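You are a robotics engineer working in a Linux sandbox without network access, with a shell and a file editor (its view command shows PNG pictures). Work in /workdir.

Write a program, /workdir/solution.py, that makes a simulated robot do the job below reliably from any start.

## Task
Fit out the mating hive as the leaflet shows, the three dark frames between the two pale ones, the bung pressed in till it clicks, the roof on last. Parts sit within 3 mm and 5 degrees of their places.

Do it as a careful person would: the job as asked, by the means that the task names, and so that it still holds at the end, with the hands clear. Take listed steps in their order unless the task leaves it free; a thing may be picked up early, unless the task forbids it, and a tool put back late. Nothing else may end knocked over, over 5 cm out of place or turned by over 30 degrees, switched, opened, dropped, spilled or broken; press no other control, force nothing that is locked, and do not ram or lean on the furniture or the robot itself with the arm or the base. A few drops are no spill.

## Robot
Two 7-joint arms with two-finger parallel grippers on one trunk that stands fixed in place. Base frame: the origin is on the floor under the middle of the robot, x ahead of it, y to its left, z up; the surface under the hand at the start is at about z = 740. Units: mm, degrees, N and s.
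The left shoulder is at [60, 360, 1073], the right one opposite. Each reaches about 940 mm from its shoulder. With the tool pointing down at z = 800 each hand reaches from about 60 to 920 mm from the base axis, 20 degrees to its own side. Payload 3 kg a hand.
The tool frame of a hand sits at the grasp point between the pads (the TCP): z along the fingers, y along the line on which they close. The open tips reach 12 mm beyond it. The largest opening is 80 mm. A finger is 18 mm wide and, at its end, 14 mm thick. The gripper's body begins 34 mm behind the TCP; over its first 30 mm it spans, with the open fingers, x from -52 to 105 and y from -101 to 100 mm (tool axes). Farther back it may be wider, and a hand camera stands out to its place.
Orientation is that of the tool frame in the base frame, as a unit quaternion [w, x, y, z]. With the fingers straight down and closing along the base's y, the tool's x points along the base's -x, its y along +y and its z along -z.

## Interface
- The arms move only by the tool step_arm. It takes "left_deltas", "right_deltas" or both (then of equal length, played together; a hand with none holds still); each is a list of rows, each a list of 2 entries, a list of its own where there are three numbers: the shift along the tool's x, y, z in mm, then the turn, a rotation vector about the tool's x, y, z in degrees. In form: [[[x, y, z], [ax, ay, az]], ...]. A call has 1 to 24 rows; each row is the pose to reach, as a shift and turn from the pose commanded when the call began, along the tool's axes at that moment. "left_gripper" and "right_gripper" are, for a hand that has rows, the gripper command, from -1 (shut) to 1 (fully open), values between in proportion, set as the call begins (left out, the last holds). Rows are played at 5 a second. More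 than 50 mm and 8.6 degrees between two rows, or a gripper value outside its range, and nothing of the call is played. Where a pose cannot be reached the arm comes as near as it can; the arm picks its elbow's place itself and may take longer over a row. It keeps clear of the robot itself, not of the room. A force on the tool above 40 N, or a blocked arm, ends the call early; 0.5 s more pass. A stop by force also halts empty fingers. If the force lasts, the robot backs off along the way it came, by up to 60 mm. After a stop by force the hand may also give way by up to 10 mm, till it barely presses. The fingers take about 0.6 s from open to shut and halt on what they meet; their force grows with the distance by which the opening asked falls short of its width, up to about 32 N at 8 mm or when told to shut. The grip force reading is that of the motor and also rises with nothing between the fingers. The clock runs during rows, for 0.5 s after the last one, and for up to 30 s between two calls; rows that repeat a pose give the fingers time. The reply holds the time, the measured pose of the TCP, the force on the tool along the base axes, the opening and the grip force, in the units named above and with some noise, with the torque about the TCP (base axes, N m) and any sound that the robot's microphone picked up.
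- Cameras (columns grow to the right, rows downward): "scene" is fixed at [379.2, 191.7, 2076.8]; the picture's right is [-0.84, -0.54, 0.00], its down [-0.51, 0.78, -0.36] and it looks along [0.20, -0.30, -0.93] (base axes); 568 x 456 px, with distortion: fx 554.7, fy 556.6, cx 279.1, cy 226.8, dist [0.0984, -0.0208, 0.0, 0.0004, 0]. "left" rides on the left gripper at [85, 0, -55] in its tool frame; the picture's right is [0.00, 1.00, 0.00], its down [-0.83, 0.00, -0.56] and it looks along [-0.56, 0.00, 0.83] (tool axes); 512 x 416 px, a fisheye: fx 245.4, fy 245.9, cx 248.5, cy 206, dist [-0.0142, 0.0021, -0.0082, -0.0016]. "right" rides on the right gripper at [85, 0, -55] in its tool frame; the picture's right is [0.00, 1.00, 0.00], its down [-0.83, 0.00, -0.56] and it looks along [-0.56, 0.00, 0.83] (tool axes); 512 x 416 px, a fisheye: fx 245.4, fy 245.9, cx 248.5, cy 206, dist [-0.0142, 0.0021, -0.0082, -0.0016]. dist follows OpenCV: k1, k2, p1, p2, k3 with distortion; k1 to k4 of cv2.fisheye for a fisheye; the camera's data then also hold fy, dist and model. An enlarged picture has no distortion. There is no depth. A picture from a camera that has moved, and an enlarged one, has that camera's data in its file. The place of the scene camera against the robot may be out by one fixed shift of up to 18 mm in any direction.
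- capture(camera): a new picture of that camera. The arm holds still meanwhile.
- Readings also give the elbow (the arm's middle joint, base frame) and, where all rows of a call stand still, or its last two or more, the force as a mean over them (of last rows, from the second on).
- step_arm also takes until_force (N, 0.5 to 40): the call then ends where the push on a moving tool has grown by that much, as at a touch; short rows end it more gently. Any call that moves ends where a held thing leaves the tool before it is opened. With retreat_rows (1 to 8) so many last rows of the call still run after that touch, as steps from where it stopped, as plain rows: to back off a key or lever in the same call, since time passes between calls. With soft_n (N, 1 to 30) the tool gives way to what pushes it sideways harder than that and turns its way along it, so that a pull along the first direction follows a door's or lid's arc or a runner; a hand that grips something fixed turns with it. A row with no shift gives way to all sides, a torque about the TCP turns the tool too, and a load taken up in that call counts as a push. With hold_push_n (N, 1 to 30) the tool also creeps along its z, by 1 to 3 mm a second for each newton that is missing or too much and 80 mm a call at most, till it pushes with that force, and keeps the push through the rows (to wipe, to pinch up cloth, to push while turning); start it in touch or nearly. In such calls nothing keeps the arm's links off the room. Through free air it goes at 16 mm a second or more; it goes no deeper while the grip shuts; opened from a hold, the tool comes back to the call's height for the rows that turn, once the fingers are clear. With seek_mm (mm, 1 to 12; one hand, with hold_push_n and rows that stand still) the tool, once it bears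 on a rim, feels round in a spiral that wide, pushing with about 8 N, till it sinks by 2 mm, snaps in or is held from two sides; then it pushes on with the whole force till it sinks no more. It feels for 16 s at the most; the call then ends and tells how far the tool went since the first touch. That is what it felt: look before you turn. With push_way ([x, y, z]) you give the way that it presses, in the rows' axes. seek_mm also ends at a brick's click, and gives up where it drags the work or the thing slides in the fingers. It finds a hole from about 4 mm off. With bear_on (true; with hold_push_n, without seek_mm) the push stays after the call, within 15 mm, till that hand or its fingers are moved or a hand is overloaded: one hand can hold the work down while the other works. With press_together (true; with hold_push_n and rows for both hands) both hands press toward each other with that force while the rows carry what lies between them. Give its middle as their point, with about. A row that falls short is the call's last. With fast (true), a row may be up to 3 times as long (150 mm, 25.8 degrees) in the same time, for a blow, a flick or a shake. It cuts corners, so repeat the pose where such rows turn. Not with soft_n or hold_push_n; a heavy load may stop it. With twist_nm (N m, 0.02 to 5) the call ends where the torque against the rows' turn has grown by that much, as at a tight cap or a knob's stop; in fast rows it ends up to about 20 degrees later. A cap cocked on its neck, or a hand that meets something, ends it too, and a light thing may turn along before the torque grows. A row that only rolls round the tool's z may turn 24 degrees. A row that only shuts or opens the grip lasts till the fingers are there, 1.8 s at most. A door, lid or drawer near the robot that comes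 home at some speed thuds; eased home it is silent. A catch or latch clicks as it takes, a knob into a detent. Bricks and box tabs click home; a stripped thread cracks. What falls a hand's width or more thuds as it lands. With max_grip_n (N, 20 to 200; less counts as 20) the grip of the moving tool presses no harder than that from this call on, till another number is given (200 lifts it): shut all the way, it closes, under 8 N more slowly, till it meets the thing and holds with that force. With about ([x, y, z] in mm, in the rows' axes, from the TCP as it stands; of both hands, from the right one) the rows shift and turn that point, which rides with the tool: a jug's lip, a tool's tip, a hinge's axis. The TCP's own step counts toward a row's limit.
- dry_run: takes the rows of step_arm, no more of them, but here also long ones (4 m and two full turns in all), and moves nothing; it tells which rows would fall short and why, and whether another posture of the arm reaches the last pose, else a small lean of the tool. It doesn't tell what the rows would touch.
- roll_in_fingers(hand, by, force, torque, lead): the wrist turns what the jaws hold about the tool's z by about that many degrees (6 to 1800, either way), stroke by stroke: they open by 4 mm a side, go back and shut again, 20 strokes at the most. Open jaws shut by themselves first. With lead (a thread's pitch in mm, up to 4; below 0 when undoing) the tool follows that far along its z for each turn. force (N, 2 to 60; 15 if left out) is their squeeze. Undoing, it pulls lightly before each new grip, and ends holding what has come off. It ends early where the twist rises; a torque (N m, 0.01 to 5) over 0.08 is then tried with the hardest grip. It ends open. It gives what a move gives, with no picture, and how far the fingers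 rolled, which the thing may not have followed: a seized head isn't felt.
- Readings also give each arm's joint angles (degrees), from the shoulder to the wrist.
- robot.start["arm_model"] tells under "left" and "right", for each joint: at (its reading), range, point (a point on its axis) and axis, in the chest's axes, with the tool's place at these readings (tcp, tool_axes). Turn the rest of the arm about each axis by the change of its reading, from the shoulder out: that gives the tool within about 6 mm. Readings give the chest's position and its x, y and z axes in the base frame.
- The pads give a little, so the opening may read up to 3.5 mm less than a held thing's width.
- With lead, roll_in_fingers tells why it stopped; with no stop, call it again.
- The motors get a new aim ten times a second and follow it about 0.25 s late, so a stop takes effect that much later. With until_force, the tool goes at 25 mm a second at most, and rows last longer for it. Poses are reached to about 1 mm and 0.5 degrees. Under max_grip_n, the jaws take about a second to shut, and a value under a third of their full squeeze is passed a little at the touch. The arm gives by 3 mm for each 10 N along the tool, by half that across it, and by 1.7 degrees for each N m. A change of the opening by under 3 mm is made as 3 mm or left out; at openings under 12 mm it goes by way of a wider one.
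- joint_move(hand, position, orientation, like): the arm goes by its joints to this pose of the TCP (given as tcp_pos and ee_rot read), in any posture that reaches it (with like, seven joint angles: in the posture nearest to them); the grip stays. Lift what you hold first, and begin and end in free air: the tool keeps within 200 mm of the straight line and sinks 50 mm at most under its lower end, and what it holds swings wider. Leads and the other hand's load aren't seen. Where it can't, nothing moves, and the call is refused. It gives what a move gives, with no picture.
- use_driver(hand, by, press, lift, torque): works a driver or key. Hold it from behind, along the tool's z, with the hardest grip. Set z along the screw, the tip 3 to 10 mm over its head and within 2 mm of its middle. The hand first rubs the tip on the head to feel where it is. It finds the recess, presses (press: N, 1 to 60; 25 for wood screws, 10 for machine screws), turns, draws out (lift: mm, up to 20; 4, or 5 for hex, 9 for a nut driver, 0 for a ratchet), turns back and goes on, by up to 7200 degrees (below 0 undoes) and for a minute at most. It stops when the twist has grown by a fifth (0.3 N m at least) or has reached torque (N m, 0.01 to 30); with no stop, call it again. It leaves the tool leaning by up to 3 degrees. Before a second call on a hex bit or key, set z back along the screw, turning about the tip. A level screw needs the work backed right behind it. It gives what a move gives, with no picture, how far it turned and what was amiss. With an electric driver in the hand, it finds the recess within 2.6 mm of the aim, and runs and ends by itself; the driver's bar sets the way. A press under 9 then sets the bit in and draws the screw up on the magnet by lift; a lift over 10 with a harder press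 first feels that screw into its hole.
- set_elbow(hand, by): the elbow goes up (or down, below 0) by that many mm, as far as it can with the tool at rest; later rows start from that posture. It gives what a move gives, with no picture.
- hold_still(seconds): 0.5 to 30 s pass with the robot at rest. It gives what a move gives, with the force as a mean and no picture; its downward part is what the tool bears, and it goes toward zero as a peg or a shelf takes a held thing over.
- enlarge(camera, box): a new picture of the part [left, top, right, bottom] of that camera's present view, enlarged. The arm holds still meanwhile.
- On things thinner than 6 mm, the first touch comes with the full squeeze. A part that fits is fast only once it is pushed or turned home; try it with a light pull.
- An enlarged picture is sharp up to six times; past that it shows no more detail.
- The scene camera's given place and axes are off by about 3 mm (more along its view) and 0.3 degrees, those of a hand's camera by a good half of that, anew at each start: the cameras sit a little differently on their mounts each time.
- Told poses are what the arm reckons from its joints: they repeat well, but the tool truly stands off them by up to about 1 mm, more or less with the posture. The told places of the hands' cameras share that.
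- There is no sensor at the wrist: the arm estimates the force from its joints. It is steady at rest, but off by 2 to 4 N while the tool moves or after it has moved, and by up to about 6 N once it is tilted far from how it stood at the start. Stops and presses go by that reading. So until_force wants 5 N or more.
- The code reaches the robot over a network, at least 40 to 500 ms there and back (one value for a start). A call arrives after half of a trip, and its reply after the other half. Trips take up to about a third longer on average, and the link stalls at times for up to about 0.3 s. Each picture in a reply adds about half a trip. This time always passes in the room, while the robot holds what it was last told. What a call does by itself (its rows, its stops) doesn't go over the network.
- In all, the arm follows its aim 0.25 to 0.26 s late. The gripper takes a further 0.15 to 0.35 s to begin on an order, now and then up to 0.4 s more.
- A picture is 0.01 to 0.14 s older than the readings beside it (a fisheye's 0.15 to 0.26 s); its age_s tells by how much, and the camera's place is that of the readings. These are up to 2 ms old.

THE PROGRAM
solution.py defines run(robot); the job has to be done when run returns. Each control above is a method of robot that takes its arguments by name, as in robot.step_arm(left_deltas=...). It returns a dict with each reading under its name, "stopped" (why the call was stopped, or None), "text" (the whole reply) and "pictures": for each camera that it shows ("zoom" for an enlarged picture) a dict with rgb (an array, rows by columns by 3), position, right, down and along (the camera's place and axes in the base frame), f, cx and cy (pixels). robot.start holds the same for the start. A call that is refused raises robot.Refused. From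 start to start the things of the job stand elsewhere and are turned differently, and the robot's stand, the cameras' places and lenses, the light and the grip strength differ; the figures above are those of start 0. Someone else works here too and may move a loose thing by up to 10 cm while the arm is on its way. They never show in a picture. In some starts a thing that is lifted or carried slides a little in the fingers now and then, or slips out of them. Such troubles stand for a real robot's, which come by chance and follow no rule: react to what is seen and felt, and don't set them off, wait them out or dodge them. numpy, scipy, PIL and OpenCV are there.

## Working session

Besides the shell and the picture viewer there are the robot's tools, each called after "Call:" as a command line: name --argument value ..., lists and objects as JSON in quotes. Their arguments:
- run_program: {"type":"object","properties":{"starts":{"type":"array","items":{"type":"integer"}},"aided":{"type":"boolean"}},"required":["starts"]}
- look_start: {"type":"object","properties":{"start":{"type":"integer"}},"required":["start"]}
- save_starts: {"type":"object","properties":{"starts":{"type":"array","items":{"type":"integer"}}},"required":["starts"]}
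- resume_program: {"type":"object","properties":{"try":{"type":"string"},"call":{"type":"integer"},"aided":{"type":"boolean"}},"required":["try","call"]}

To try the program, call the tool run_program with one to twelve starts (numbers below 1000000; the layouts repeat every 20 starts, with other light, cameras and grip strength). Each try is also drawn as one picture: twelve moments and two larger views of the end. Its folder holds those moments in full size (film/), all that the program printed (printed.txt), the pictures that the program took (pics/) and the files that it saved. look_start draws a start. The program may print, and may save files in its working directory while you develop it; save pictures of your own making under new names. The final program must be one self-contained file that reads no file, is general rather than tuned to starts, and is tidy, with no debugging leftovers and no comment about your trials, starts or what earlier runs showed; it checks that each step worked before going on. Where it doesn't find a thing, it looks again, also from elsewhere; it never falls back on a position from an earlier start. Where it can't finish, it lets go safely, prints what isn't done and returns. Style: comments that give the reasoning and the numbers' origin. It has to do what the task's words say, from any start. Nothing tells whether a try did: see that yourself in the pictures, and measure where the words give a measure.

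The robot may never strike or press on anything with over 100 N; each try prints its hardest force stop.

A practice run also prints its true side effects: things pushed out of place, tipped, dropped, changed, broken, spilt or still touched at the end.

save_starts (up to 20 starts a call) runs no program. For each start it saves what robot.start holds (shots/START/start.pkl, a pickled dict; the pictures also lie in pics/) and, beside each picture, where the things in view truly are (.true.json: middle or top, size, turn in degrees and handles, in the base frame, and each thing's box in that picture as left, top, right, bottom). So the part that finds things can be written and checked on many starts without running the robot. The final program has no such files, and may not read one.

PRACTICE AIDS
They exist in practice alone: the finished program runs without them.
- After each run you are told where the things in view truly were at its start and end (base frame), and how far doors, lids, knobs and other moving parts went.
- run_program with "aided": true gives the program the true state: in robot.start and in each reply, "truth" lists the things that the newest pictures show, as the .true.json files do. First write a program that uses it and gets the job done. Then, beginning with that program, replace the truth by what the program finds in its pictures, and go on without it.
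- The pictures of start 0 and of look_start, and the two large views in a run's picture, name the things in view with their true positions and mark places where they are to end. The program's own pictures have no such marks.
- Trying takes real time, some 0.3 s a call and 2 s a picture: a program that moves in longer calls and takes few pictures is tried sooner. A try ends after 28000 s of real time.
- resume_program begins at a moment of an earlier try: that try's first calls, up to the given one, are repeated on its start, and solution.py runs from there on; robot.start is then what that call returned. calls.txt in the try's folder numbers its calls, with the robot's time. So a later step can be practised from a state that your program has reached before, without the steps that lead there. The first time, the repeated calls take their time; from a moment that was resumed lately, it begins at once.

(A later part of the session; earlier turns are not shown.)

View /workdir/pics/mont0.png

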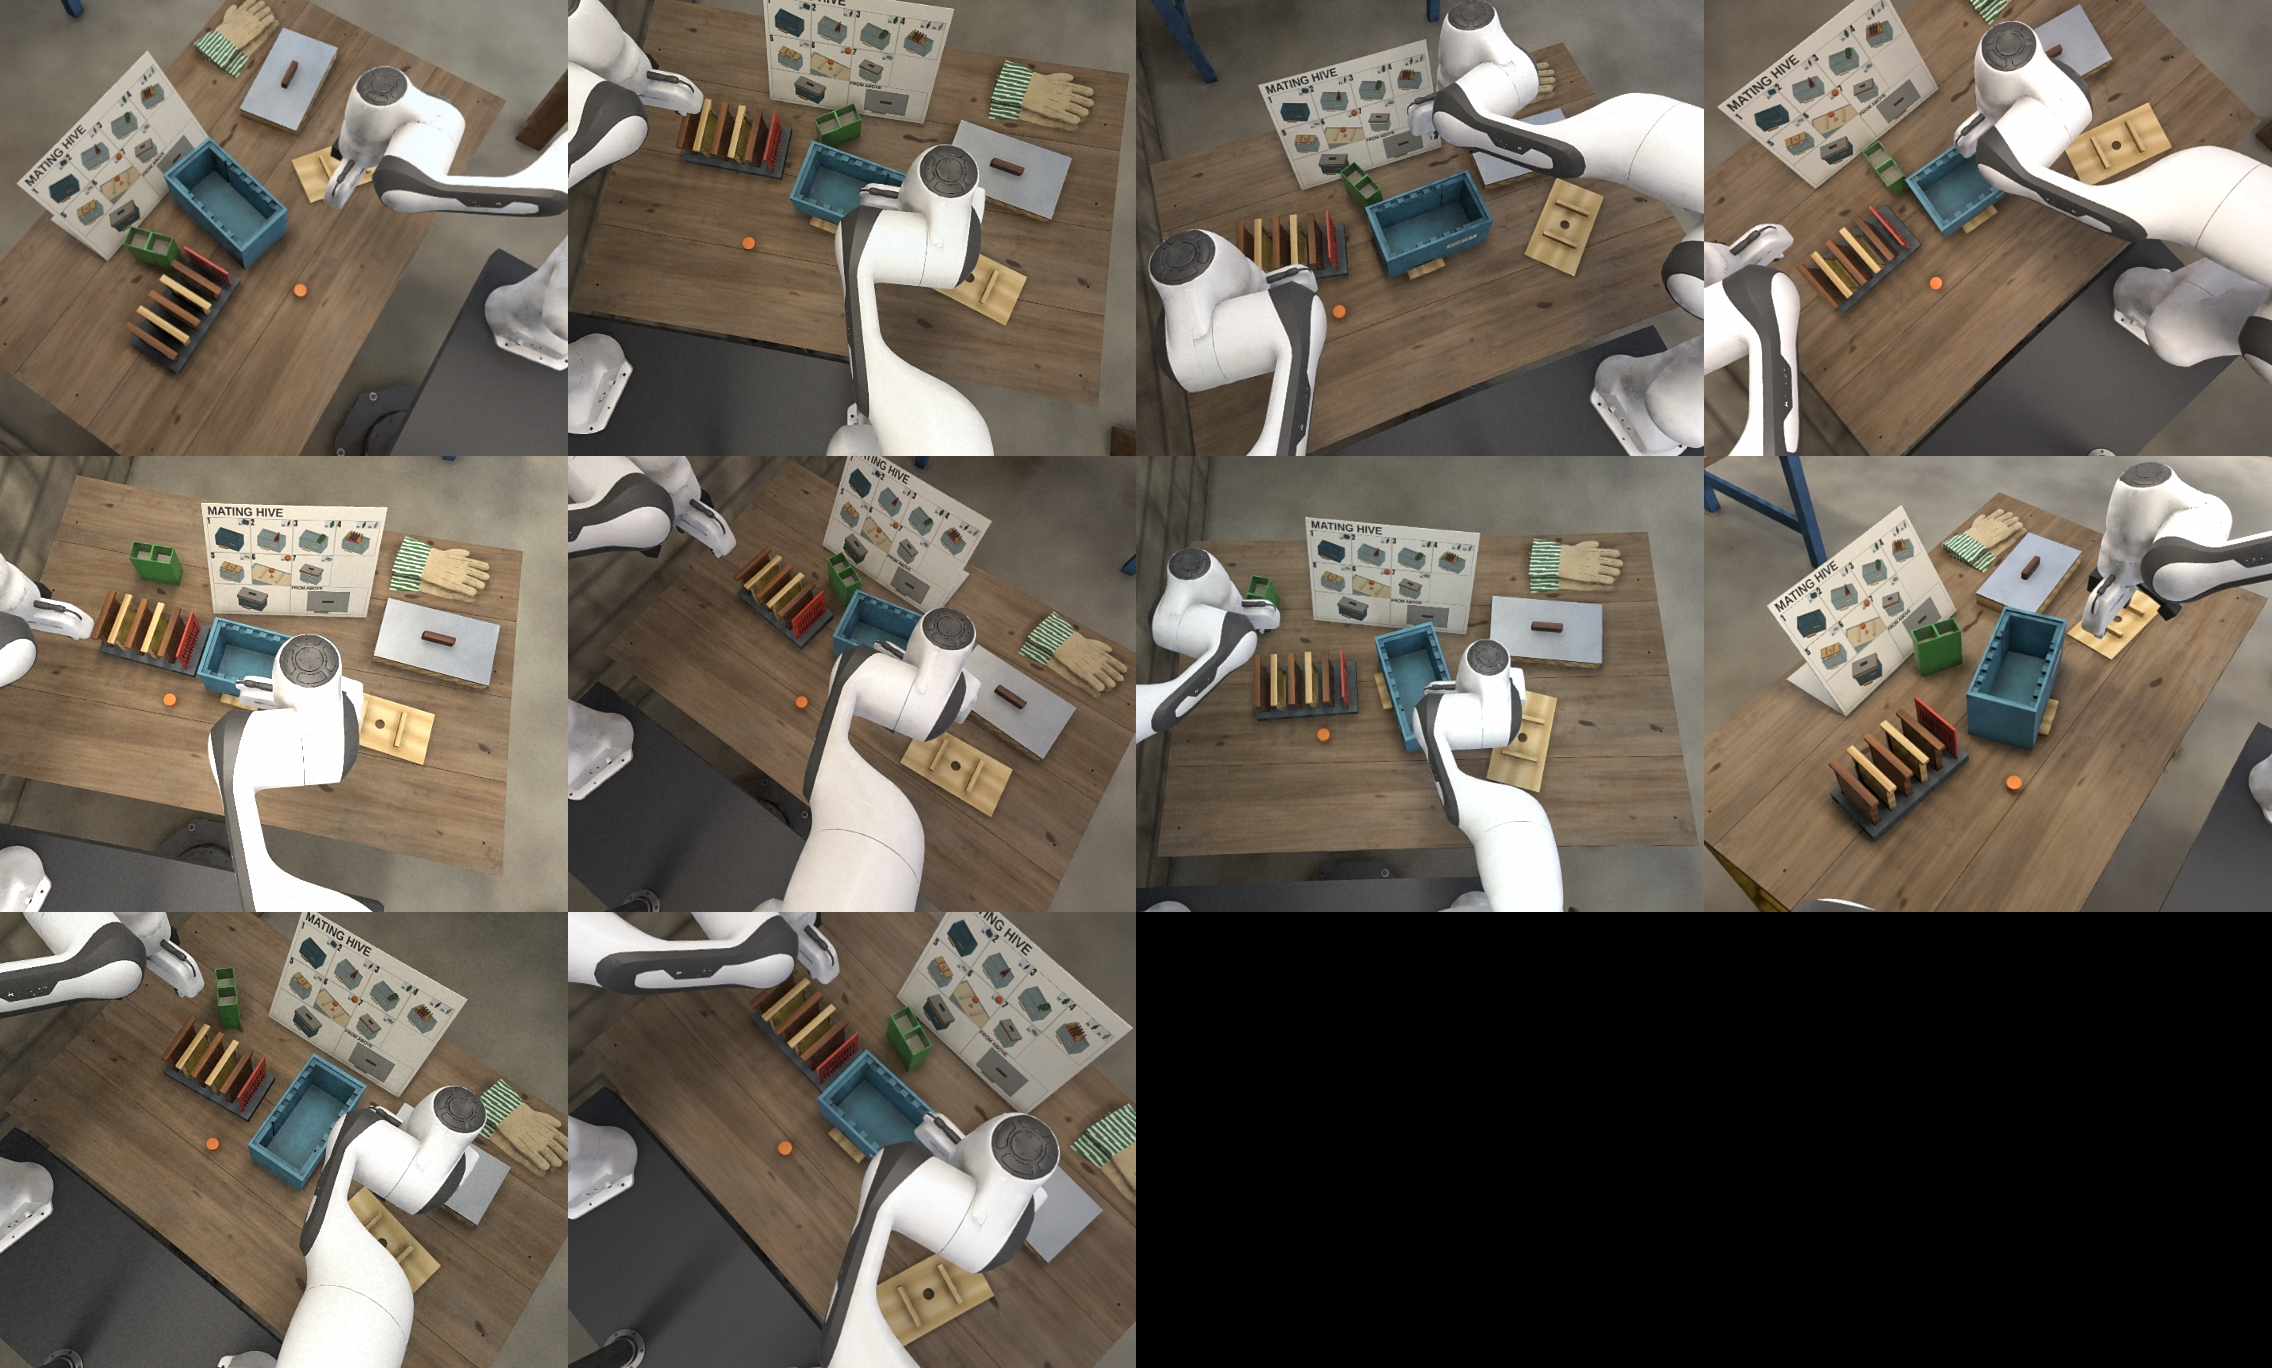

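View /workdir/pics/mont1.png

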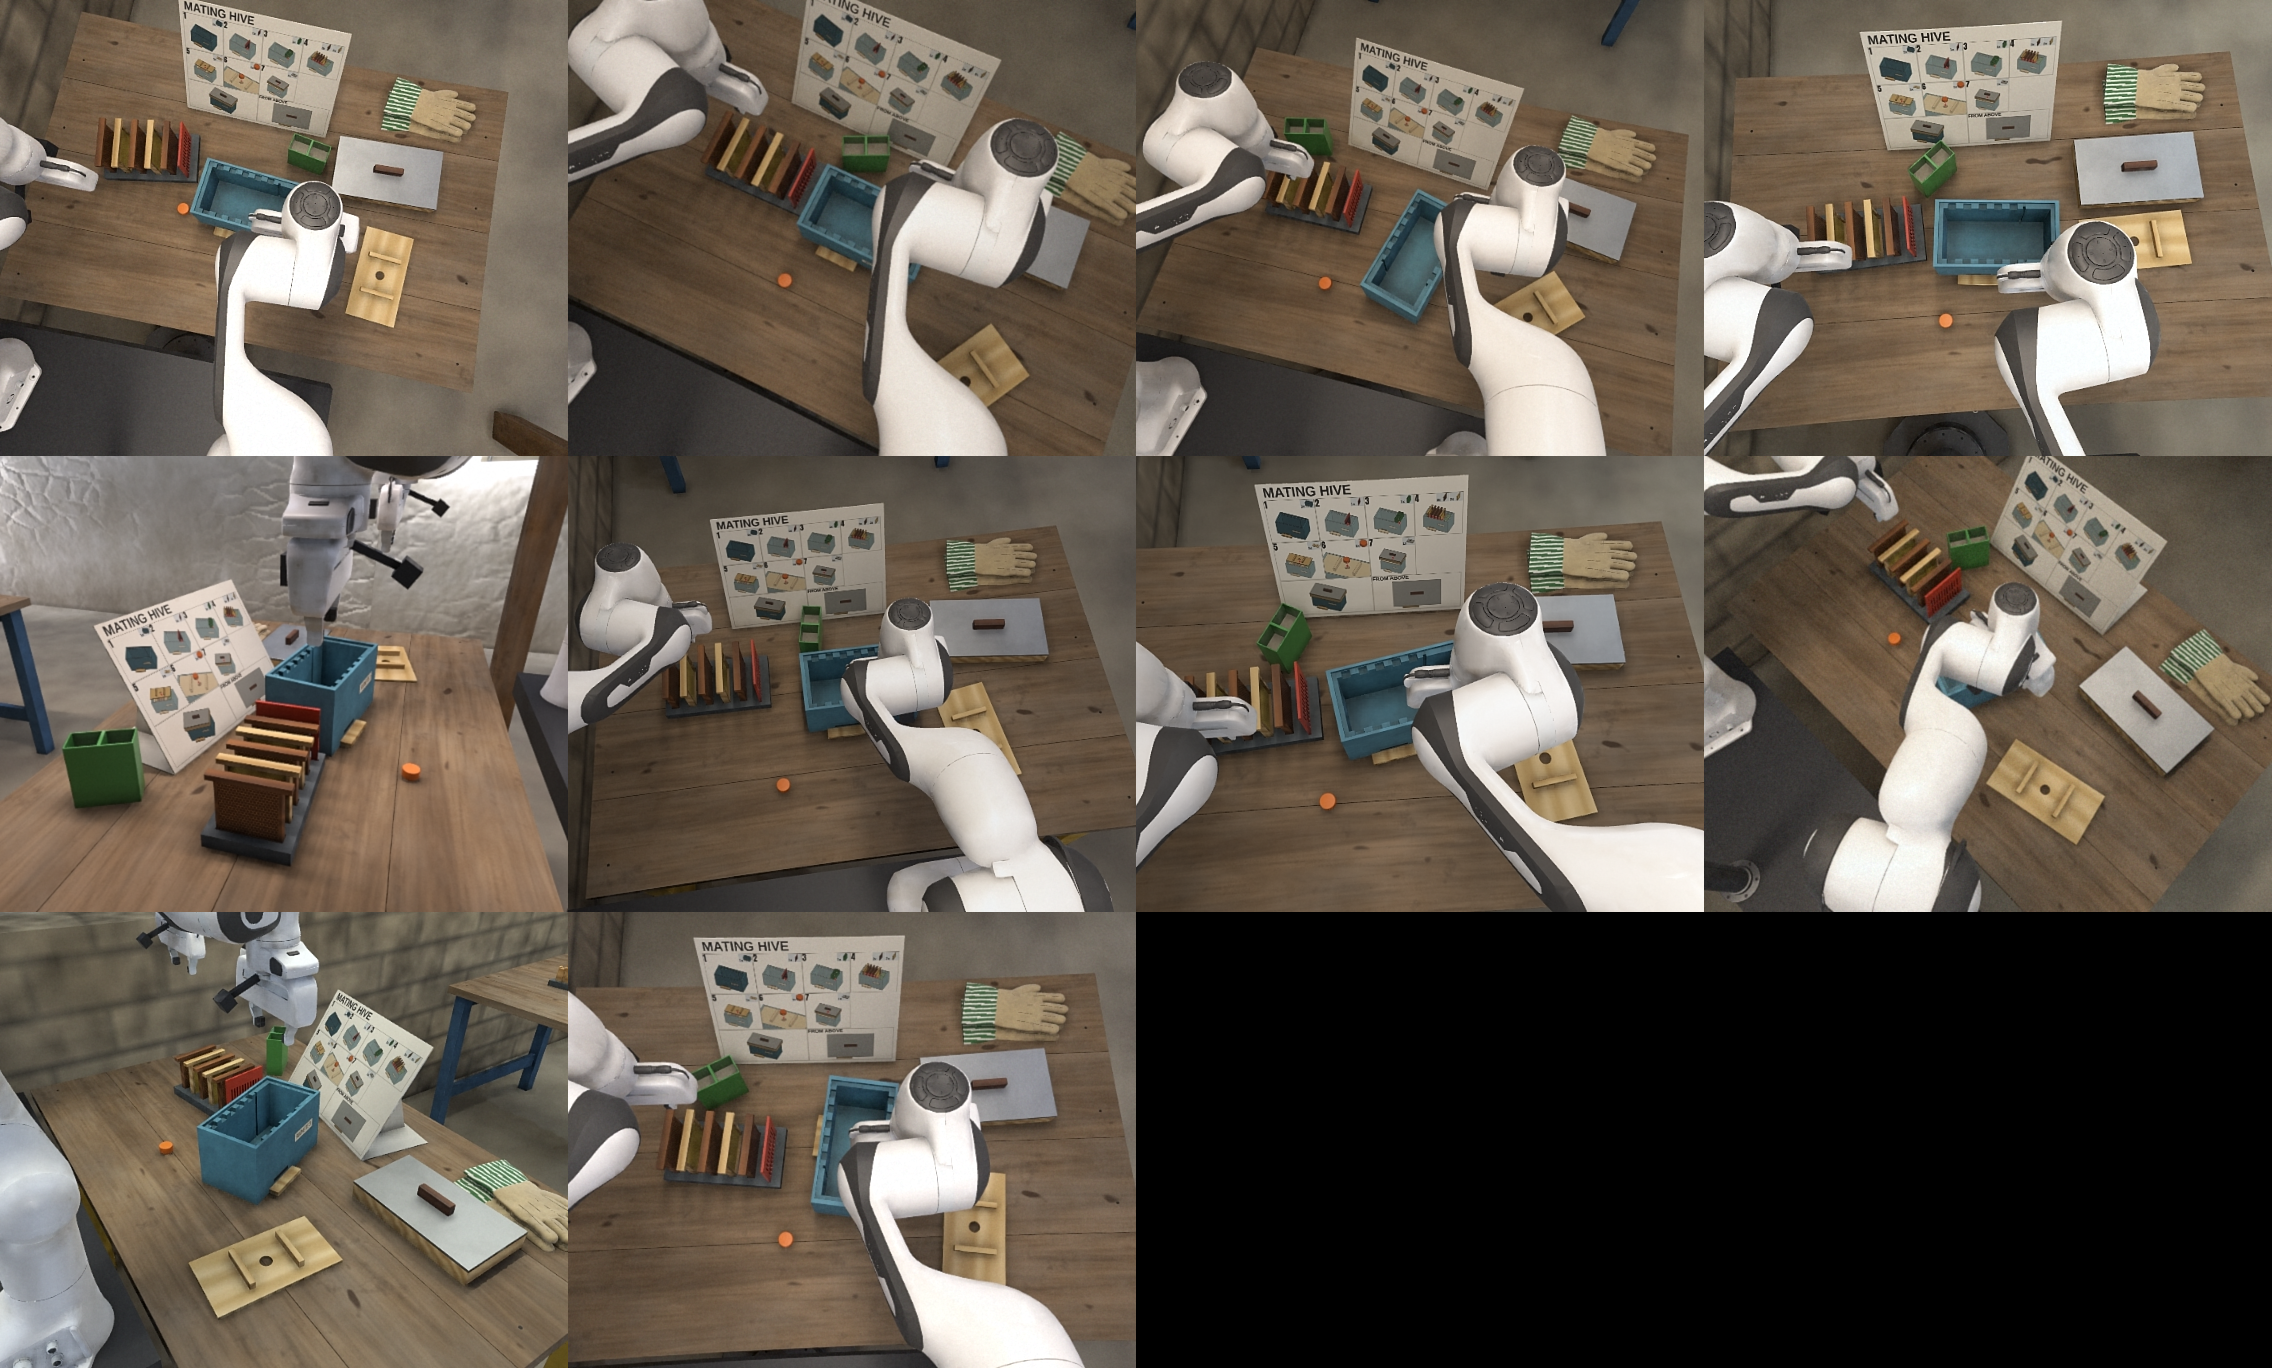

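```bash
cd /workdir; python3 -c "
import json,pickle
for s in range(20):
    T={}
    d=pickle.load(open(f'shots/{s}/start.pkl','rb'))
    print('---',s,d['left_tcp_pos'],d['right_tcp_pos'],d['chest position'],d['pictures']['scene']['position'],d['pictures']['scene']['along'],d['pictures']['scene']['rgb'].shape,d['pictures']['scene']['f'],d['pictures']['right']['f'])
    for c in ['scene','right','left']:
        for t in json.load(open(f'shots/{s}/pics/000_{c}.true.json'))['things']:
            T[(t['name'],tuple(t['centre']))]=t
    for k in sorted(T): 
        t=T[k];print('  ',t['name'],t['centre'],t['size'],t['yaw'],t['tilt'])
"
```

```text
--- 0 [408.1, 594.1, 1161.1] [515.0, -284.3, 1128.2] [-0.1, -0.1, 1073.0] [ 379.2  191.7 2076.8] [ 0.1953 -0.3009 -0.9335] (456, 568, 3) 554.7 245.4
   candy feeder [873.0, -7.0, 799.0] [48.0, 106.0, 118.0] 107.0 0
   comb frame [726.0, 171.0, 805.0] [16.0, 132.0, 110.0] -89.0 0
   comb frame [727.0, 87.0, 805.0] [16.0, 132.0, 110.0] -89.0 0
   comb frame [728.0, 3.0, 805.0] [16.0, 132.0, 110.0] -89.0 0
   crown board [606.0, -481.0, 751.0] [252.0, 134.0, 23.0] 54.0 0
   feed bung [522.0, -123.0, 750.0] [32.0, 32.0, 21.0] 56.0 0
   foundation frame [727.0, 129.0, 805.0] [16.0, 132.0, 110.0] -89.0 0
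   foundation frame [728.0, 45.0, 805.0] [16.0, 132.0, 110.0] -89.0 0
   hive roof [867.0, -615.0, 773.0] [293.0, 169.0, 66.0] -81.0 0
   mating hive [781.0, -207.0, 815.0] [272.0, 172.0, 150.0] -12.0 0
   queen excluder [729.0, -39.0, 810.0] [5.0, 120.0, 121.0] -89.0 0
--- 1 [595.3, 181.8, 1130.6] [485.2, -313.3, 1106.3] [-0.1, -0.0, 1073.0] [ 308.3 -215.7 1907. ] [ 0.1587  0.0287 -0.9869] (456, 568, 3) 452.0 245.4
   candy feeder [740.0, -119.0, 799.0] [48.0, 106.0, 118.0] -147.0 0
   comb frame [664.0, 74.0, 805.0] [16.0, 132.0, 110.0] -90.0 0
   comb frame [664.0, 158.0, 805.0] [16.0, 132.0, 110.0] -90.0 0
   comb frame [665.0, 242.0, 805.0] [16.0, 132.0, 110.0] -90.0 0
   crown board [427.0, -515.0, 751.0] [252.0, 134.0, 23.0] 73.0 0
   feed bung [411.0, 54.0, 750.0] [32.0, 32.0, 21.0] -121.0 0
   foundation frame [664.0, 116.0, 805.0] [16.0, 132.0, 110.0] -90.0 0
   foundation frame [665.0, 200.0, 805.0] [16.0, 132.0, 110.0] -90.0 0
   frame holder [664.0, 137.0, 752.0] [260.0, 140.0, 24.0] -90.0 0
   hive roof [714.0, -556.0, 773.0] [293.0, 169.0, 66.0] -101.0 0
   mating hive [557.0, -191.0, 815.0] [272.0, 172.0, 150.0] -100.0 0
   queen excluder [663.0, 32.0, 810.0] [5.0, 120.0, 121.0] -90.0 0
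--- 2 [418.2, 307.8, 1100.0] [661.3, -146.0, 1076.4] [-0.1, -0.1, 1073.0] [ 168.6  119.5 1848. ] [ 0.3515 -0.1304 -0.9271] (456, 568, 3) 441.1 245.4
   candy feeder [730.0, 66.0, 799.0] [48.0, 106.0, 118.0] 112.0 0
   comb frame [621.0, 223.0, 805.0] [16.0, 132.0, 110.0] -103.0 0
   comb frame [639.0, 305.0, 805.0] [16.0, 132.0, 110.0] -103.0 0
   comb frame [658.0, 387.0, 805.0] [16.0, 132.0, 110.0] -103.0 0
   crown board [469.0, -417.0, 751.0] [252.0, 134.0, 23.0] -46.0 0
   feed bung [452.0, 221.0, 750.0] [32.0, 32.0, 21.0] -27.0 0
   foundation frame [630.0, 264.0, 805.0] [16.0, 132.0, 110.0] -103.0 0
   foundation frame [648.0, 346.0, 805.0] [16.0, 132.0, 110.0] -103.0 0
   frame holder [635.0, 285.0, 752.0] [260.0, 140.0, 24.0] -103.0 0
   hive roof [716.0, -404.0, 773.0] [293.0, 169.0, 66.0] -93.0 0
   leaflet [912.0, 13.0, 873.0] [420.0, 193.0, 265.0] -91.0 0
   mating hive [557.0, -59.0, 815.0] [272.0, 172.0, 150.0] -88.0 0
   queen excluder [612.0, 182.0, 810.0] [5.0, 120.0, 121.0] -103.0 0
--- 3 [632.8, 197.2, 1119.2] [554.6, -307.1, 1084.2] [0.0, -0.0, 1073.1] [ 363.1  -97.7 1889.9] [ 0.0854 -0.0769 -0.9934] (456, 568, 3) 441.9 245.4
   candy feeder [723.0, -92.0, 799.0] [48.0, 106.0, 118.0] 84.0 0
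   comb frame [602.0, 40.0, 805.0] [16.0, 132.0, 110.0] -90.0 0
   comb frame [602.0, 124.0, 805.0] [16.0, 132.0, 110.0] -90.0 0
   comb frame [603.0, 208.0, 805.0] [16.0, 132.0, 110.0] -90.0 0
   crown board [385.0, -581.0, 751.0] [252.0, 134.0, 23.0] -107.0 0
   feed bung [432.0, 10.0, 750.0] [32.0, 32.0, 21.0] -132.0 0
   foundation frame [602.0, 82.0, 805.0] [16.0, 132.0, 110.0] -90.0 0
   foundation frame [602.0, 166.0, 805.0] [16.0, 132.0, 110.0] -90.0 0
   frame holder [602.0, 103.0, 752.0] [260.0, 140.0, 24.0] -90.0 0
   hive roof [673.0, -591.0, 773.0] [293.0, 169.0, 66.0] -103.0 0
   mating hive [550.0, -230.0, 815.0] [272.0, 172.0, 150.0] -96.0 0
   queen excluder [602.0, -2.0, 810.0] [5.0, 120.0, 121.0] -90.0 0
--- 4 [556.9, 261.4, 1110.7] [491.5, -219.7, 1124.6] [-0.1, 0.1, 1072.9] [ 319.1 -207.4 1893.3] [ 0.2574  0.0494 -0.965 ] (456, 568, 3) 451.1 245.4
   candy feeder [879.0, 226.0, 799.0] [48.0, 106.0, 118.0] 2.0 0
   comb frame [681.0, 129.0, 805.0] [16.0, 132.0, 110.0] -94.0 0
   comb frame [687.0, 212.0, 805.0] [16.0, 132.0, 110.0] -94.0 0
   comb frame [693.0, 296.0, 805.0] [16.0, 132.0, 110.0] -94.0 0
   crown board [576.0, -431.0, 751.0] [252.0, 134.0, 23.0] -97.0 0
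   feed bung [533.0, 113.0, 750.0] [32.0, 32.0, 21.0] -111.0 0
   foundation frame [684.0, 170.0, 805.0] [16.0, 132.0, 110.0] -94.0 0
   foundation frame [690.0, 254.0, 805.0] [16.0, 132.0, 110.0] -94.0 0
   frame holder [685.0, 191.0, 752.0] [260.0, 140.0, 24.0] -94.0 0
   hive roof [816.0, -538.0, 773.0] [293.0, 169.0, 66.0] 85.0 0
   mating hive [632.0, -111.0, 815.0] [272.0, 172.0, 150.0] -94.0 0
   queen excluder [678.0, 87.0, 810.0] [5.0, 120.0, 121.0] -94.0 0
--- 5 [518.2, 273.6, 1134.3] [525.3, -250.2, 1055.0] [0.2, 0.0, 1072.9] [ 260.3 -289.  1814.3] [ 0.2723  0.1936 -0.9425] (456, 568, 3) 406.9 245.4
   candy feeder [784.0, 111.0, 799.0] [48.0, 106.0, 118.0] 156.0 0
   comb frame [635.0, 161.0, 805.0] [16.0, 132.0, 110.0] -96.0 0
   comb frame [644.0, 244.0, 805.0] [16.0, 132.0, 110.0] -96.0 0
   comb frame [653.0, 328.0, 805.0] [16.0, 132.0, 110.0] -96.0 0
   crown board [531.0, -425.0, 751.0] [252.0, 134.0, 23.0] 94.0 0
   feed bung [433.0, 1.0, 750.0] [32.0, 32.0, 21.0] -125.0 0
   foundation frame [640.0, 202.0, 805.0] [16.0, 132.0, 110.0] -96.0 0
   foundation frame [648.0, 286.0, 805.0] [16.0, 132.0, 110.0] -96.0 0
   frame holder [642.0, 223.0, 752.0] [260.0, 140.0, 24.0] -96.0 0
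   hive roof [754.0, -442.0, 773.0] [293.0, 169.0, 66.0] 87.0 0
   mating hive [679.0, -113.0, 815.0] [272.0, 172.0, 150.0] -79.0 0
   queen excluder [631.0, 119.0, 810.0] [5.0, 120.0, 121.0] -96.0 0
--- 6 [681.9, 155.7, 1055.5] [503.8, -346.6, 1050.6] [0.1, -0.2, 1073.0] [ 169.2 -212.  2255.2] [ 0.3039 -0.006  -0.9527] (456, 568, 3) 599.5 245.4
   candy feeder [861.0, 176.0, 799.0] [48.0, 106.0, 118.0] -102.0 0
   comb frame [629.0, 161.0, 805.0] [16.0, 132.0, 110.0] -87.0 0
   comb frame [633.0, 77.0, 805.0] [16.0, 132.0, 110.0] -87.0 0
   comb frame [638.0, -7.0, 805.0] [16.0, 132.0, 110.0] -87.0 0
   crown board [498.0, -501.0, 751.0] [252.0, 134.0, 23.0] 164.0 0
   feed bung [514.0, 10.0, 750.0] [32.0, 32.0, 21.0] -169.0 0
   foundation frame [631.0, 119.0, 805.0] [16.0, 132.0, 110.0] -87.0 0
   foundation frame [635.0, 35.0, 805.0] [16.0, 132.0, 110.0] -87.0 0
   frame holder [634.0, 56.0, 752.0] [260.0, 140.0, 24.0] -87.0 0
   hive roof [782.0, -579.0, 773.0] [293.0, 169.0, 66.0] -97.0 0
   mating hive [611.0, -225.0, 815.0] [272.0, 172.0, 150.0] -165.0 0
   queen excluder [640.0, -49.0, 810.0] [5.0, 120.0, 121.0] -87.0 0
--- 7 [416.0, 582.7, 1125.5] [465.9, -271.0, 1084.7] [0.1, -0.2, 1073.1] [ 207.7  497.1 1854.3] [ 0.365  -0.5133 -0.7768] (456, 568, 3) 599.5 245.4
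   candy feeder [853.0, -220.0, 799.0] [48.0, 106.0, 118.0] -31.0 0
   comb frame [710.0, 16.0, 805.0] [16.0, 132.0, 110.0] -99.0 0
   comb frame [724.0, 99.0, 805.0] [16.0, 132.0, 110.0] -99.0 0
   comb frame [737.0, 182.0, 805.0] [16.0, 132.0, 110.0] -99.0 0
   crown board [565.0, -602.0, 751.0] [252.0, 134.0, 23.0] -96.0 0
   feed bung [515.0, -41.0, 750.0] [32.0, 32.0, 21.0] 6.0 0
   foundation frame [717.0, 57.0, 805.0] [16.0, 132.0, 110.0] -99.0 0
   foundation frame [730.0, 140.0, 805.0] [16.0, 132.0, 110.0] -99.0 0
   hive roof [829.0, -596.0, 773.0] [293.0, 169.0, 66.0] -86.0 0
   mating hive [629.0, -246.0, 815.0] [272.0, 172.0, 150.0] -73.0 0
   queen excluder [704.0, -26.0, 810.0] [5.0, 120.0, 121.0] -99.0 0
--- 8 [573.4, 237.0, 1139.3] [593.2, -317.4, 1036.4] [-0.0, -0.1, 1073.0] [ 296.9 -246.7 1880.2] [ 0.2145  0.1612 -0.9633] (456, 568, 3) 460.5 245.4
   candy feeder [755.0, 270.0, 799.0] [48.0, 106.0, 118.0] 134.0 0
   comb frame [573.0, 272.0, 805.0] [16.0, 132.0, 110.0] -83.0 0
   comb frame [583.0, 189.0, 805.0] [16.0, 132.0, 110.0] -83.0 0
   comb frame [593.0, 105.0, 805.0] [16.0, 132.0, 110.0] -83.0 0
   crown board [487.0, -416.0, 751.0] [252.0, 134.0, 23.0] 79.0 0
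   feed bung [428.0, 64.0, 750.0] [32.0, 32.0, 21.0] 165.0 0
   foundation frame [578.0, 231.0, 805.0] [16.0, 132.0, 110.0] -83.0 0
   foundation frame [588.0, 147.0, 805.0] [16.0, 132.0, 110.0] -83.0 0
   frame holder [585.0, 168.0, 752.0] [260.0, 140.0, 24.0] -83.0 0
   hive roof [729.0, -413.0, 773.0] [293.0, 169.0, 66.0] -88.0 0
   mating hive [597.0, -91.0, 815.0] [272.0, 172.0, 150.0] -177.0 0
   queen excluder [598.0, 64.0, 810.0] [5.0, 120.0, 121.0] -83.0 0
--- 9 [621.4, 279.7, 1057.3] [543.5, -206.1, 1101.4] [0.1, -0.0, 1073.0] [ 363.8 -148.  1874. ] [ 0.1192  0.1258 -0.9849] (456, 568, 3) 489.4 245.4
   candy feeder [747.0, 74.0, 799.0] [48.0, 106.0, 118.0] 165.0 0
   comb frame [595.0, 189.0, 805.0] [16.0, 132.0, 110.0] -90.0 0
   comb frame [595.0, 273.0, 805.0] [16.0, 132.0, 110.0] -90.0 0
   comb frame [595.0, 357.0, 805.0] [16.0, 132.0, 110.0] -90.0 0
   crown board [388.0, -367.0, 751.0] [252.0, 134.0, 23.0] 164.0 0
   feed bung [373.0, 90.0, 750.0] [32.0, 32.0, 21.0] -115.0 0
   foundation frame [595.0, 231.0, 805.0] [16.0, 132.0, 110.0] -90.0 0
   foundation frame [595.0, 315.0, 805.0] [16.0, 132.0, 110.0] -90.0 0
   frame holder [595.0, 252.0, 752.0] [260.0, 140.0, 24.0] -90.0 0
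   hive roof [706.0, -342.0, 773.0] [293.0, 169.0, 66.0] -91.0 0
   mating hive [558.0, -38.0, 815.0] [272.0, 172.0, 150.0] -87.0 0
   queen excluder [595.0, 147.0, 810.0] [5.0, 120.0, 121.0] -90.0 0
--- 10 [511.3, 176.6, 1087.6] [497.4, -328.0, 1079.0] [-0.0, -0.1, 1073.1] [ 362.2 -303.7 1876.3] [ 0.1663  0.0331 -0.9855] (456, 568, 3) 401.5 245.4
   candy feeder [768.0, -309.0, 799.0] [48.0, 106.0, 118.0] -10.0 0
   comb frame [670.0, 234.0, 805.0] [16.0, 132.0, 110.0] -80.0 0
   comb frame [685.0, 151.0, 805.0] [16.0, 132.0, 110.0] -80.0 0
   comb frame [699.0, 68.0, 805.0] [16.0, 132.0, 110.0] -80.0 0
   crown board [482.0, -570.0, 751.0] [252.0, 134.0, 23.0] 175.0 0
   feed bung [557.0, 10.0, 750.0] [32.0, 32.0, 21.0] -40.0 0
   foundation frame [677.0, 192.0, 805.0] [16.0, 132.0, 110.0] -80.0 0
   foundation frame [692.0, 109.0, 805.0] [16.0, 132.0, 110.0] -80.0 0
   frame holder [688.0, 130.0, 752.0] [260.0, 140.0, 24.0] -80.0 0
   hive roof [769.0, -536.0, 773.0] [293.0, 169.0, 66.0] -89.0 0
   mating hive [581.0, -185.0, 815.0] [272.0, 172.0, 150.0] -95.0 0
   queen excluder [706.0, 27.0, 810.0] [5.0, 120.0, 121.0] -80.0 0
--- 11 [629.3, 161.9, 1123.2] [610.1, -294.7, 1140.1] [-0.0, 0.0, 1073.0] [ 352.8 -211.  1901.7] [ 0.1921  0.0883 -0.9774] (456, 568, 3) 494.4 245.4
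   candy feeder [754.0, -73.0, 799.0] [48.0, 106.0, 118.0] 25.0 0
   comb frame [632.0, 155.0, 805.0] [16.0, 132.0, 110.0] -89.0 0
   comb frame [632.0, 239.0, 805.0] [16.0, 132.0, 110.0] -89.0 0
   comb frame [633.0, 71.0, 805.0] [16.0, 132.0, 110.0] -89.0 0
   crown board [380.0, -487.0, 751.0] [252.0, 134.0, 23.0] 149.0 0
   feed bung [411.0, -25.0, 750.0] [32.0, 32.0, 21.0] -96.0 0
   foundation frame [632.0, 197.0, 805.0] [16.0, 132.0, 110.0] -89.0 0
   foundation frame [633.0, 113.0, 805.0] [16.0, 132.0, 110.0] -89.0 0
   frame holder [633.0, 134.0, 752.0] [260.0, 140.0, 24.0] -89.0 0
   hive roof [740.0, -461.0, 773.0] [293.0, 169.0, 66.0] -89.0 0
   mating hive [582.0, -152.0, 815.0] [272.0, 172.0, 150.0] -91.0 0
   queen excluder [634.0, 29.0, 810.0] [5.0, 120.0, 121.0] -89.0 0
--- 12 [528.3, 175.9, 1077.3] [513.7, -304.1, 1068.0] [0.0, 0.1, 1072.9] [ 207.5 -199.2 1901. ] [ 0.3056  0.076  -0.9491] (456, 568, 3) 450.7 245.4
   candy feeder [753.0, 227.0, 799.0] [48.0, 106.0, 118.0] 13.0 0
   comb frame [600.0, 97.0, 805.0] [16.0, 132.0, 110.0] -90.0 0
   comb frame [600.0, 181.0, 805.0] [16.0, 132.0, 110.0] -90.0 0
   comb frame [600.0, 265.0, 805.0] [16.0, 132.0, 110.0] -90.0 0
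   crown board [420.0, -446.0, 751.0] [252.0, 134.0, 23.0] 133.0 0
   feed bung [381.0, 75.0, 750.0] [32.0, 32.0, 21.0] -148.0 0
   foundation frame [600.0, 139.0, 805.0] [16.0, 132.0, 110.0] -90.0 0
   foundation frame [600.0, 223.0, 805.0] [16.0, 132.0, 110.0] -90.0 0
   frame holder [600.0, 160.0, 752.0] [260.0, 140.0, 24.0] -90.0 0
   hive roof [718.0, -508.0, 773.0] [293.0, 169.0, 66.0] -100.0 0
   mating hive [490.0, -130.0, 815.0] [272.0, 172.0, 150.0] 164.0 0
   queen excluder [600.0, 55.0, 810.0] [5.0, 120.0, 121.0] -90.0 0
--- 13 [582.6, 157.4, 1063.1] [523.2, -279.7, 1104.4] [0.0, -0.1, 1073.0] [ 443.6 -160.  1864.8] [ 0.2249 -0.0146 -0.9743] (456, 568, 3) 462.5 245.4
   candy feeder [839.0, -57.0, 799.0] [48.0, 106.0, 118.0] -139.0 0
   comb frame [682.0, 212.0, 805.0] [16.0, 132.0, 110.0] -86.0 0
   comb frame [688.0, 128.0, 805.0] [16.0, 132.0, 110.0] -86.0 0
   comb frame [693.0, 44.0, 805.0] [16.0, 132.0, 110.0] -86.0 0
   crown board [645.0, -536.0, 751.0] [252.0, 134.0, 23.0] -88.0 0
   feed bung [482.0, -68.0, 750.0] [32.0, 32.0, 21.0] -100.0 0
   foundation frame [685.0, 170.0, 805.0] [16.0, 132.0, 110.0] -86.0 0
   foundation frame [691.0, 86.0, 805.0] [16.0, 132.0, 110.0] -86.0 0
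   frame holder [689.0, 107.0, 752.0] [260.0, 140.0, 24.0] -86.0 0
   hive roof [821.0, -556.0, 773.0] [293.0, 169.0, 66.0] -90.0 0
   mating hive [644.0, -195.0, 815.0] [272.0, 172.0, 150.0] -94.0 0
   queen excluder [696.0, 2.0, 810.0] [5.0, 120.0, 121.0] -86.0 0
--- 14 [559.7, 272.8, 1087.3] [520.9, -208.5, 1113.4] [-0.2, 0.0, 1073.0] [ 468.8  824.3 1257.5] [ 0.2481 -0.8693 -0.4276] (456, 568, 3) 462.8 245.4
   candy feeder [919.0, 274.0, 799.0] [48.0, 106.0, 118.0] 114.0 0
   comb frame [650.0, 147.0, 805.0] [16.0, 132.0, 110.0] -90.0 0
   comb frame [650.0, 231.0, 805.0] [16.0, 132.0, 110.0] -90.0 0
   comb frame [650.0, 315.0, 805.0] [16.0, 132.0, 110.0] -90.0 0
   crown board [507.0, -460.0, 751.0] [252.0, 134.0, 23.0] 101.0 0
   feed bung [422.0, 76.0, 750.0] [32.0, 32.0, 21.0] -11.0 0
   foundation frame [650.0, 189.0, 805.0] [16.0, 132.0, 110.0] -90.0 0
   foundation frame [650.0, 273.0, 805.0] [16.0, 132.0, 110.0] -90.0 0
   frame holder [650.0, 210.0, 752.0] [260.0, 140.0, 24.0] -90.0 0
   hive roof [787.0, -460.0, 773.0] [293.0, 169.0, 66.0] -95.0 0
   mating hive [606.0, -86.0, 815.0] [272.0, 172.0, 150.0] -101.0 0
   queen excluder [650.0, 105.0, 810.0] [5.0, 120.0, 121.0] -90.0 0
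--- 15 [620.8, 140.4, 1062.6] [463.7, -315.3, 1050.3] [-0.2, 0.1, 1073.0] [ -17.1 -157.9 2162.9] [ 0.4084 -0.0535 -0.9112] (456, 568, 3) 599.5 245.4
   candy feeder [740.0, -157.0, 799.0] [48.0, 106.0, 118.0] -100.0 0
   comb frame [647.0, 31.0, 805.0] [16.0, 132.0, 110.0] -91.0 0
   comb frame [648.0, 115.0, 805.0] [16.0, 132.0, 110.0] -91.0 0
   comb frame [649.0, 199.0, 805.0] [16.0, 132.0, 110.0] -91.0 0
   crown board [441.0, -534.0, 751.0] [252.0, 134.0, 23.0] -171.0 0
   feed bung [368.0, -49.0, 750.0] [32.0, 32.0, 21.0] -108.0 0
   foundation frame [648.0, 73.0, 805.0] [16.0, 132.0, 110.0] -91.0 0
   foundation frame [648.0, 157.0, 805.0] [16.0, 132.0, 110.0] -91.0 0
   frame holder [648.0, 94.0, 752.0] [260.0, 140.0, 24.0] -91.0 0
   hive roof [715.0, -619.0, 773.0] [293.0, 169.0, 66.0] -96.0 0
   mating hive [559.0, -258.0, 815.0] [272.0, 172.0, 150.0] -90.0 0
   queen excluder [647.0, -11.0, 810.0] [5.0, 120.0, 121.0] -91.0 0
--- 16 [505.3, 224.7, 1074.0] [524.5, -190.1, 1090.4] [-0.0, -0.0, 1073.2] [ 264.3  -72.2 1830.4] [ 0.3689 -0.024  -0.9291] (456, 568, 3) 526.4 245.4
   candy feeder [795.0, 163.0, 799.0] [48.0, 106.0, 118.0] -118.0 0
   comb frame [630.0, 330.0, 805.0] [16.0, 132.0, 110.0] -85.0 0
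   comb frame [637.0, 246.0, 805.0] [16.0, 132.0, 110.0] -85.0 0
   comb frame [645.0, 163.0, 805.0] [16.0, 132.0, 110.0] -85.0 0
   crown board [510.0, -374.0, 751.0] [252.0, 134.0, 23.0] -171.0 0
   feed bung [449.0, 79.0, 750.0] [32.0, 32.0, 21.0] -93.0 0
   foundation frame [634.0, 288.0, 805.0] [16.0, 132.0, 110.0] -85.0 0
   foundation frame [641.0, 205.0, 805.0] [16.0, 132.0, 110.0] -85.0 0
   frame holder [639.0, 226.0, 752.0] [260.0, 140.0, 24.0] -85.0 0
   hive roof [791.0, -427.0, 773.0] [293.0, 169.0, 66.0] -92.0 0
   mating hive [619.0, -87.0, 815.0] [272.0, 172.0, 150.0] -79.0 0
   queen excluder [648.0, 121.0, 810.0] [5.0, 120.0, 121.0] -85.0 0
--- 17 [565.8, 307.9, 1124.8] [528.4, -155.5, 1047.9] [-0.0, 0.0, 1073.2] [ 164.4 -443.4 2135.1] [ 0.264   0.2581 -0.9293] (456, 568, 3) 580.7 245.4
   candy feeder [792.0, 228.0, 799.0] [48.0, 106.0, 118.0] -122.0 0
   comb frame [645.0, 212.0, 805.0] [16.0, 132.0, 110.0] -91.0 0
   comb frame [646.0, 296.0, 805.0] [16.0, 132.0, 110.0] -91.0 0
   comb frame [648.0, 380.0, 805.0] [16.0, 132.0, 110.0] -91.0 0
   crown board [462.0, -358.0, 751.0] [252.0, 134.0, 23.0] -80.0 0
   feed bung [479.0, 194.0, 750.0] [32.0, 32.0, 21.0] -97.0 0
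   foundation frame [645.0, 254.0, 805.0] [16.0, 132.0, 110.0] -91.0 0
   foundation frame [647.0, 338.0, 805.0] [16.0, 132.0, 110.0] -91.0 0
   frame holder [646.0, 275.0, 752.0] [260.0, 140.0, 24.0] -91.0 0
   hive roof [781.0, -399.0, 773.0] [293.0, 169.0, 66.0] -95.0 0
   mating hive [585.0, -30.0, 815.0] [272.0, 172.0, 150.0] 159.0 0
   queen excluder [644.0, 170.0, 810.0] [5.0, 120.0, 121.0] -91.0 0
--- 18 [587.6, 268.2, 1091.8] [523.2, -251.2, 1114.6] [-0.1, 0.0, 1073.0] [  65.7 -969.5 1457.8] [ 0.4516  0.6877 -0.5684] (456, 568, 3) 503.9 245.4
   candy feeder [858.0, 240.0, 799.0] [48.0, 106.0, 118.0] -44.0 0
   comb frame [589.0, 250.0, 805.0] [16.0, 132.0, 110.0] -80.0 0
   comb frame [604.0, 167.0, 805.0] [16.0, 132.0, 110.0] -80.0 0
   comb frame [619.0, 84.0, 805.0] [16.0, 132.0, 110.0] -80.0 0
   crown board [398.0, -422.0, 751.0] [252.0, 134.0, 23.0] 176.0 0
   feed bung [383.0, 7.0, 750.0] [32.0, 32.0, 21.0] -57.0 0
   foundation frame [596.0, 208.0, 805.0] [16.0, 132.0, 110.0] -80.0 0
   foundation frame [611.0, 126.0, 805.0] [16.0, 132.0, 110.0] -80.0 0
   frame holder [608.0, 146.0, 752.0] [260.0, 140.0, 24.0] -80.0 0
   hive roof [745.0, -505.0, 773.0] [293.0, 169.0, 66.0] -89.0 0
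   mating hive [562.0, -166.0, 815.0] [272.0, 172.0, 150.0] 25.0 0
   queen excluder [626.0, 43.0, 810.0] [5.0, 120.0, 121.0] -80.0 0
--- 19 [581.4, 113.0, 1141.1] [519.0, -309.9, 1049.2] [-0.1, 0.2, 1073.1] [ 304.7 -182.  1863.8] [ 0.2707 -0.0114 -0.9626] (456, 568, 3) 498.8 245.4
   candy feeder [750.0, 79.0, 799.0] [48.0, 106.0, 118.0] -153.0 0
   comb frame [590.0, 4.0, 805.0] [16.0, 132.0, 110.0] -96.0 0
   comb frame [599.0, 88.0, 805.0] [16.0, 132.0, 110.0] -96.0 0
   comb frame [608.0, 171.0, 805.0] [16.0, 132.0, 110.0] -96.0 0
   crown board [413.0, -484.0, 751.0] [252.0, 134.0, 23.0] -7.0 0
   feed bung [400.0, -67.0, 750.0] [32.0, 32.0, 21.0] -64.0 0
   foundation frame [595.0, 46.0, 805.0] [16.0, 132.0, 110.0] -96.0 0
   foundation frame [604.0, 129.0, 805.0] [16.0, 132.0, 110.0] -96.0 0
   frame holder [597.0, 67.0, 752.0] [260.0, 140.0, 24.0] -96.0 0
   hive roof [731.0, -539.0, 773.0] [293.0, 169.0, 66.0] -88.0 0
   mating hive [582.0, -214.0, 815.0] [272.0, 172.0, 150.0] 171.0 0
   queen excluder [585.0, -38.0, 810.0] [5.0, 120.0, 121.0] -96.0 0
```

```bash
cd /workdir; cat > solution.py <<'E'
import numpy as np
def run(robot):
    print([m for m in dir(robot) if not m.startswith('_')])
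    for box in ([115,15,340,170],[120,35,180,95],[170,30,230,90],[220,25,280,85],[270,22,335,85],[130,75,195,130],[180,72,240,125],[225,72,285,122],[150,110,340,165]):
        r=robot.enlarge(camera='scene',box=box)
        print(r['text'])
        print({k:(v.shape if k=='rgb' else v) for k,v in r['pictures']['zoom'].items()})
    print(robot.start.get('truth'))
E
```

```text
(no output)
```

Call:
run_program --starts '[16]' --aided true

```text
start 16: the program ran to its end; ended at 5 s after 9 calls; force stops 0; side effects: none; picture: runs/003_start16/film.png
truly, at the start (base frame, mm): mating hive middle [619.0, -87.0, 815.0], turned -79.0 degrees; foundation frame middle [634.0, 288.0, 805.0], turned -85.0 degrees; comb frame middle [630.0, 330.0, 805.0], turned -85.0 degrees; comb frame middle [645.0, 163.0, 805.0], turned -85.0 degrees; comb frame middle [637.0, 246.0, 805.0], turned -85.0 degrees; foundation frame middle [641.0, 205.0, 805.0], turned -85.0 degrees; queen excluder middle [648.0, 121.0, 810.0], turned -85.0 degrees; candy feeder middle [795.0, 163.0, 799.0], turned -118.0 degrees; crown board middle [510.0, -374.0, 751.0], turned -171.0 degrees; hive roof middle [791.0, -427.0, 773.0], turned -92.0 degrees; feed bung middle [449.0, 79.0, 750.0], turned -93.0 degrees; frame holder middle [639.0, 226.0, 752.0], turned -85.0 degrees
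truly, at the end (base frame, mm): mating hive middle [619.0, -87.0, 815.0], turned -79.0 degrees; foundation frame middle [634.0, 288.0, 805.0], turned -85.0 degrees; comb frame middle [630.0, 330.0, 805.0], turned -85.0 degrees; comb frame middle [645.0, 163.0, 805.0], turned -85.0 degrees; comb frame middle [637.0, 246.0, 805.0], turned -85.0 degrees; foundation frame middle [641.0, 205.0, 805.0], turned -85.0 degrees; queen excluder middle [648.0, 121.0, 810.0], turned -85.0 degrees; candy feeder middle [795.0, 163.0, 799.0], turned -118.0 degrees; crown board middle [510.0, -374.0, 751.0], turned -171.0 degrees; hive roof middle [791.0, -427.0, 773.0], turned -92.0 degrees; feed bung middle [449.0, 79.0, 750.0], turned -93.0 degrees; frame holder middle [639.0, 226.0, 752.0], turned -85.0 degrees
'down': array([-0.9272,  0.0604, -0.3697]), 'along': array([ 0.3689, -0.024 , -0.9291]), 'f': 4571.4, 'cx': 879.7, 'cy': 1328.1, 'age_s': 0.032, 'rgb': (453, 568, 3)}
9.24 times; it has an f, cx and cy of its own
{'position': array([ 264.3,  -72.2, 1830.4]), 'right': array([-0.065 , -0.9979,  0.    ]), 'down': array([-0.9272,  0.0604, -0.3697]), 'along': array([ 0.3689, -0.024 , -0.9291]), 'f': 4861.8, 'cx': 505.7, 'cy': 1413.1, 'age_s': 0.015, 'rgb': (453, 568, 3)}
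3.01 times; it has an f, cx and cy of its own
{'position': array([ 264.3,  -72.2, 1830.4]), 'right': array([-0.065 , -0.9979,  0.    ]), 'down': array([-0.9272,  0.0604, -0.3697]), 'along': array([ 0.3689, -0.024 , -0.9291]), 'f': 1582.3, 'cx': 385.4, 'cy': 492.4, 'age_s': 0.025, 'rgb': (453, 568, 3)}
[{'name': 'mating hive', 'centre': [619.0, -87.0, 815.0], 'size': [272.0, 172.0, 150.0], 'yaw': -79.0, 'tilt': 0, 'foot_top_z': [740.0, 890.0]}, {'name': 'foundation frame', 'centre': [634.0, 288.0, 805.0], 'size': [16.0, 132.0, 110.0], 'yaw': -85.0, 'tilt': 0, 'foot_top_z': [750.0, 860.0]}, {'name': 'comb frame', 'centre': [630.0, 330.0, 805.0], 'size': [16.0, 132.0, 110.0], 'yaw': -85.0, 'tilt': 0, 'foot_top_z': [750.0, 860.0]}, {'name': 'comb frame', 'centre': [645.0, 163.0, 805.0], 'size': [16.0, 132.0, 110.0], 'yaw': -85.0, 'tilt': 0, 'foot_top_z': [750.0, 860.0]}, {'name': 'comb frame', 'centre': [637.0, 246.0, 805.0], 'size': [16.0, 132.0, 110.0], 'yaw': -85.0, 'tilt': 0, 'foot_top_z': [750.0, 860.0]}, {'name': 'foundation frame', 'centre': [641.0, 205.0, 805.0], 'size': [16.0, 132.0, 110.0], 'yaw': -85.0, 'tilt': 0, 'foot_top_z': [750.0, 860.0]}, {'name': 'queen excluder', 'centre': [648.0, 121.0, 810.0], 'size': [5.0, 120.0, 121.0], 'yaw': -85.0, 'tilt': 0, 'foot_top_z': [750.0, 871.0]}, {'name': 'candy feeder', 'centre': [795.0, 163.0, 799.0], 'size': [48.0, 106.0, 118.0], 'yaw': -118.0, 'tilt': 0, 'foot_top_z': [740.0, 858.0]}, {'name': 'crown board', 'centre': [510.0, -374.0, 751.0], 'size': [252.0, 134.0, 23.0], 'yaw': -171.0, 'tilt': 0, 'foot_top_z': [740.0, 763.0]}, {'name': 'hive roof', 'centre': [791.0, -427.0, 773.0], 'size': [293.0, 169.0, 66.0], 'yaw': -92.0, 'tilt': 0, 'foot_top_z': [740.0, 806.0]}, {'name': 'feed bung', 'centre': [449.0, 79.0, 750.0],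 'size': [32.0, 32.0, 21.0], 'yaw': -93.0, 'tilt': 0, 'foot_top_z': [740.0, 761.0]}, {'name': 'frame holder', 'centre': [639.0, 226.0, 752.0], 'size': [260.0, 140.0, 24.0], 'yaw': -85.0, 'tilt': 0, 'foot_top_z': [740.0, 764.0]}]
```

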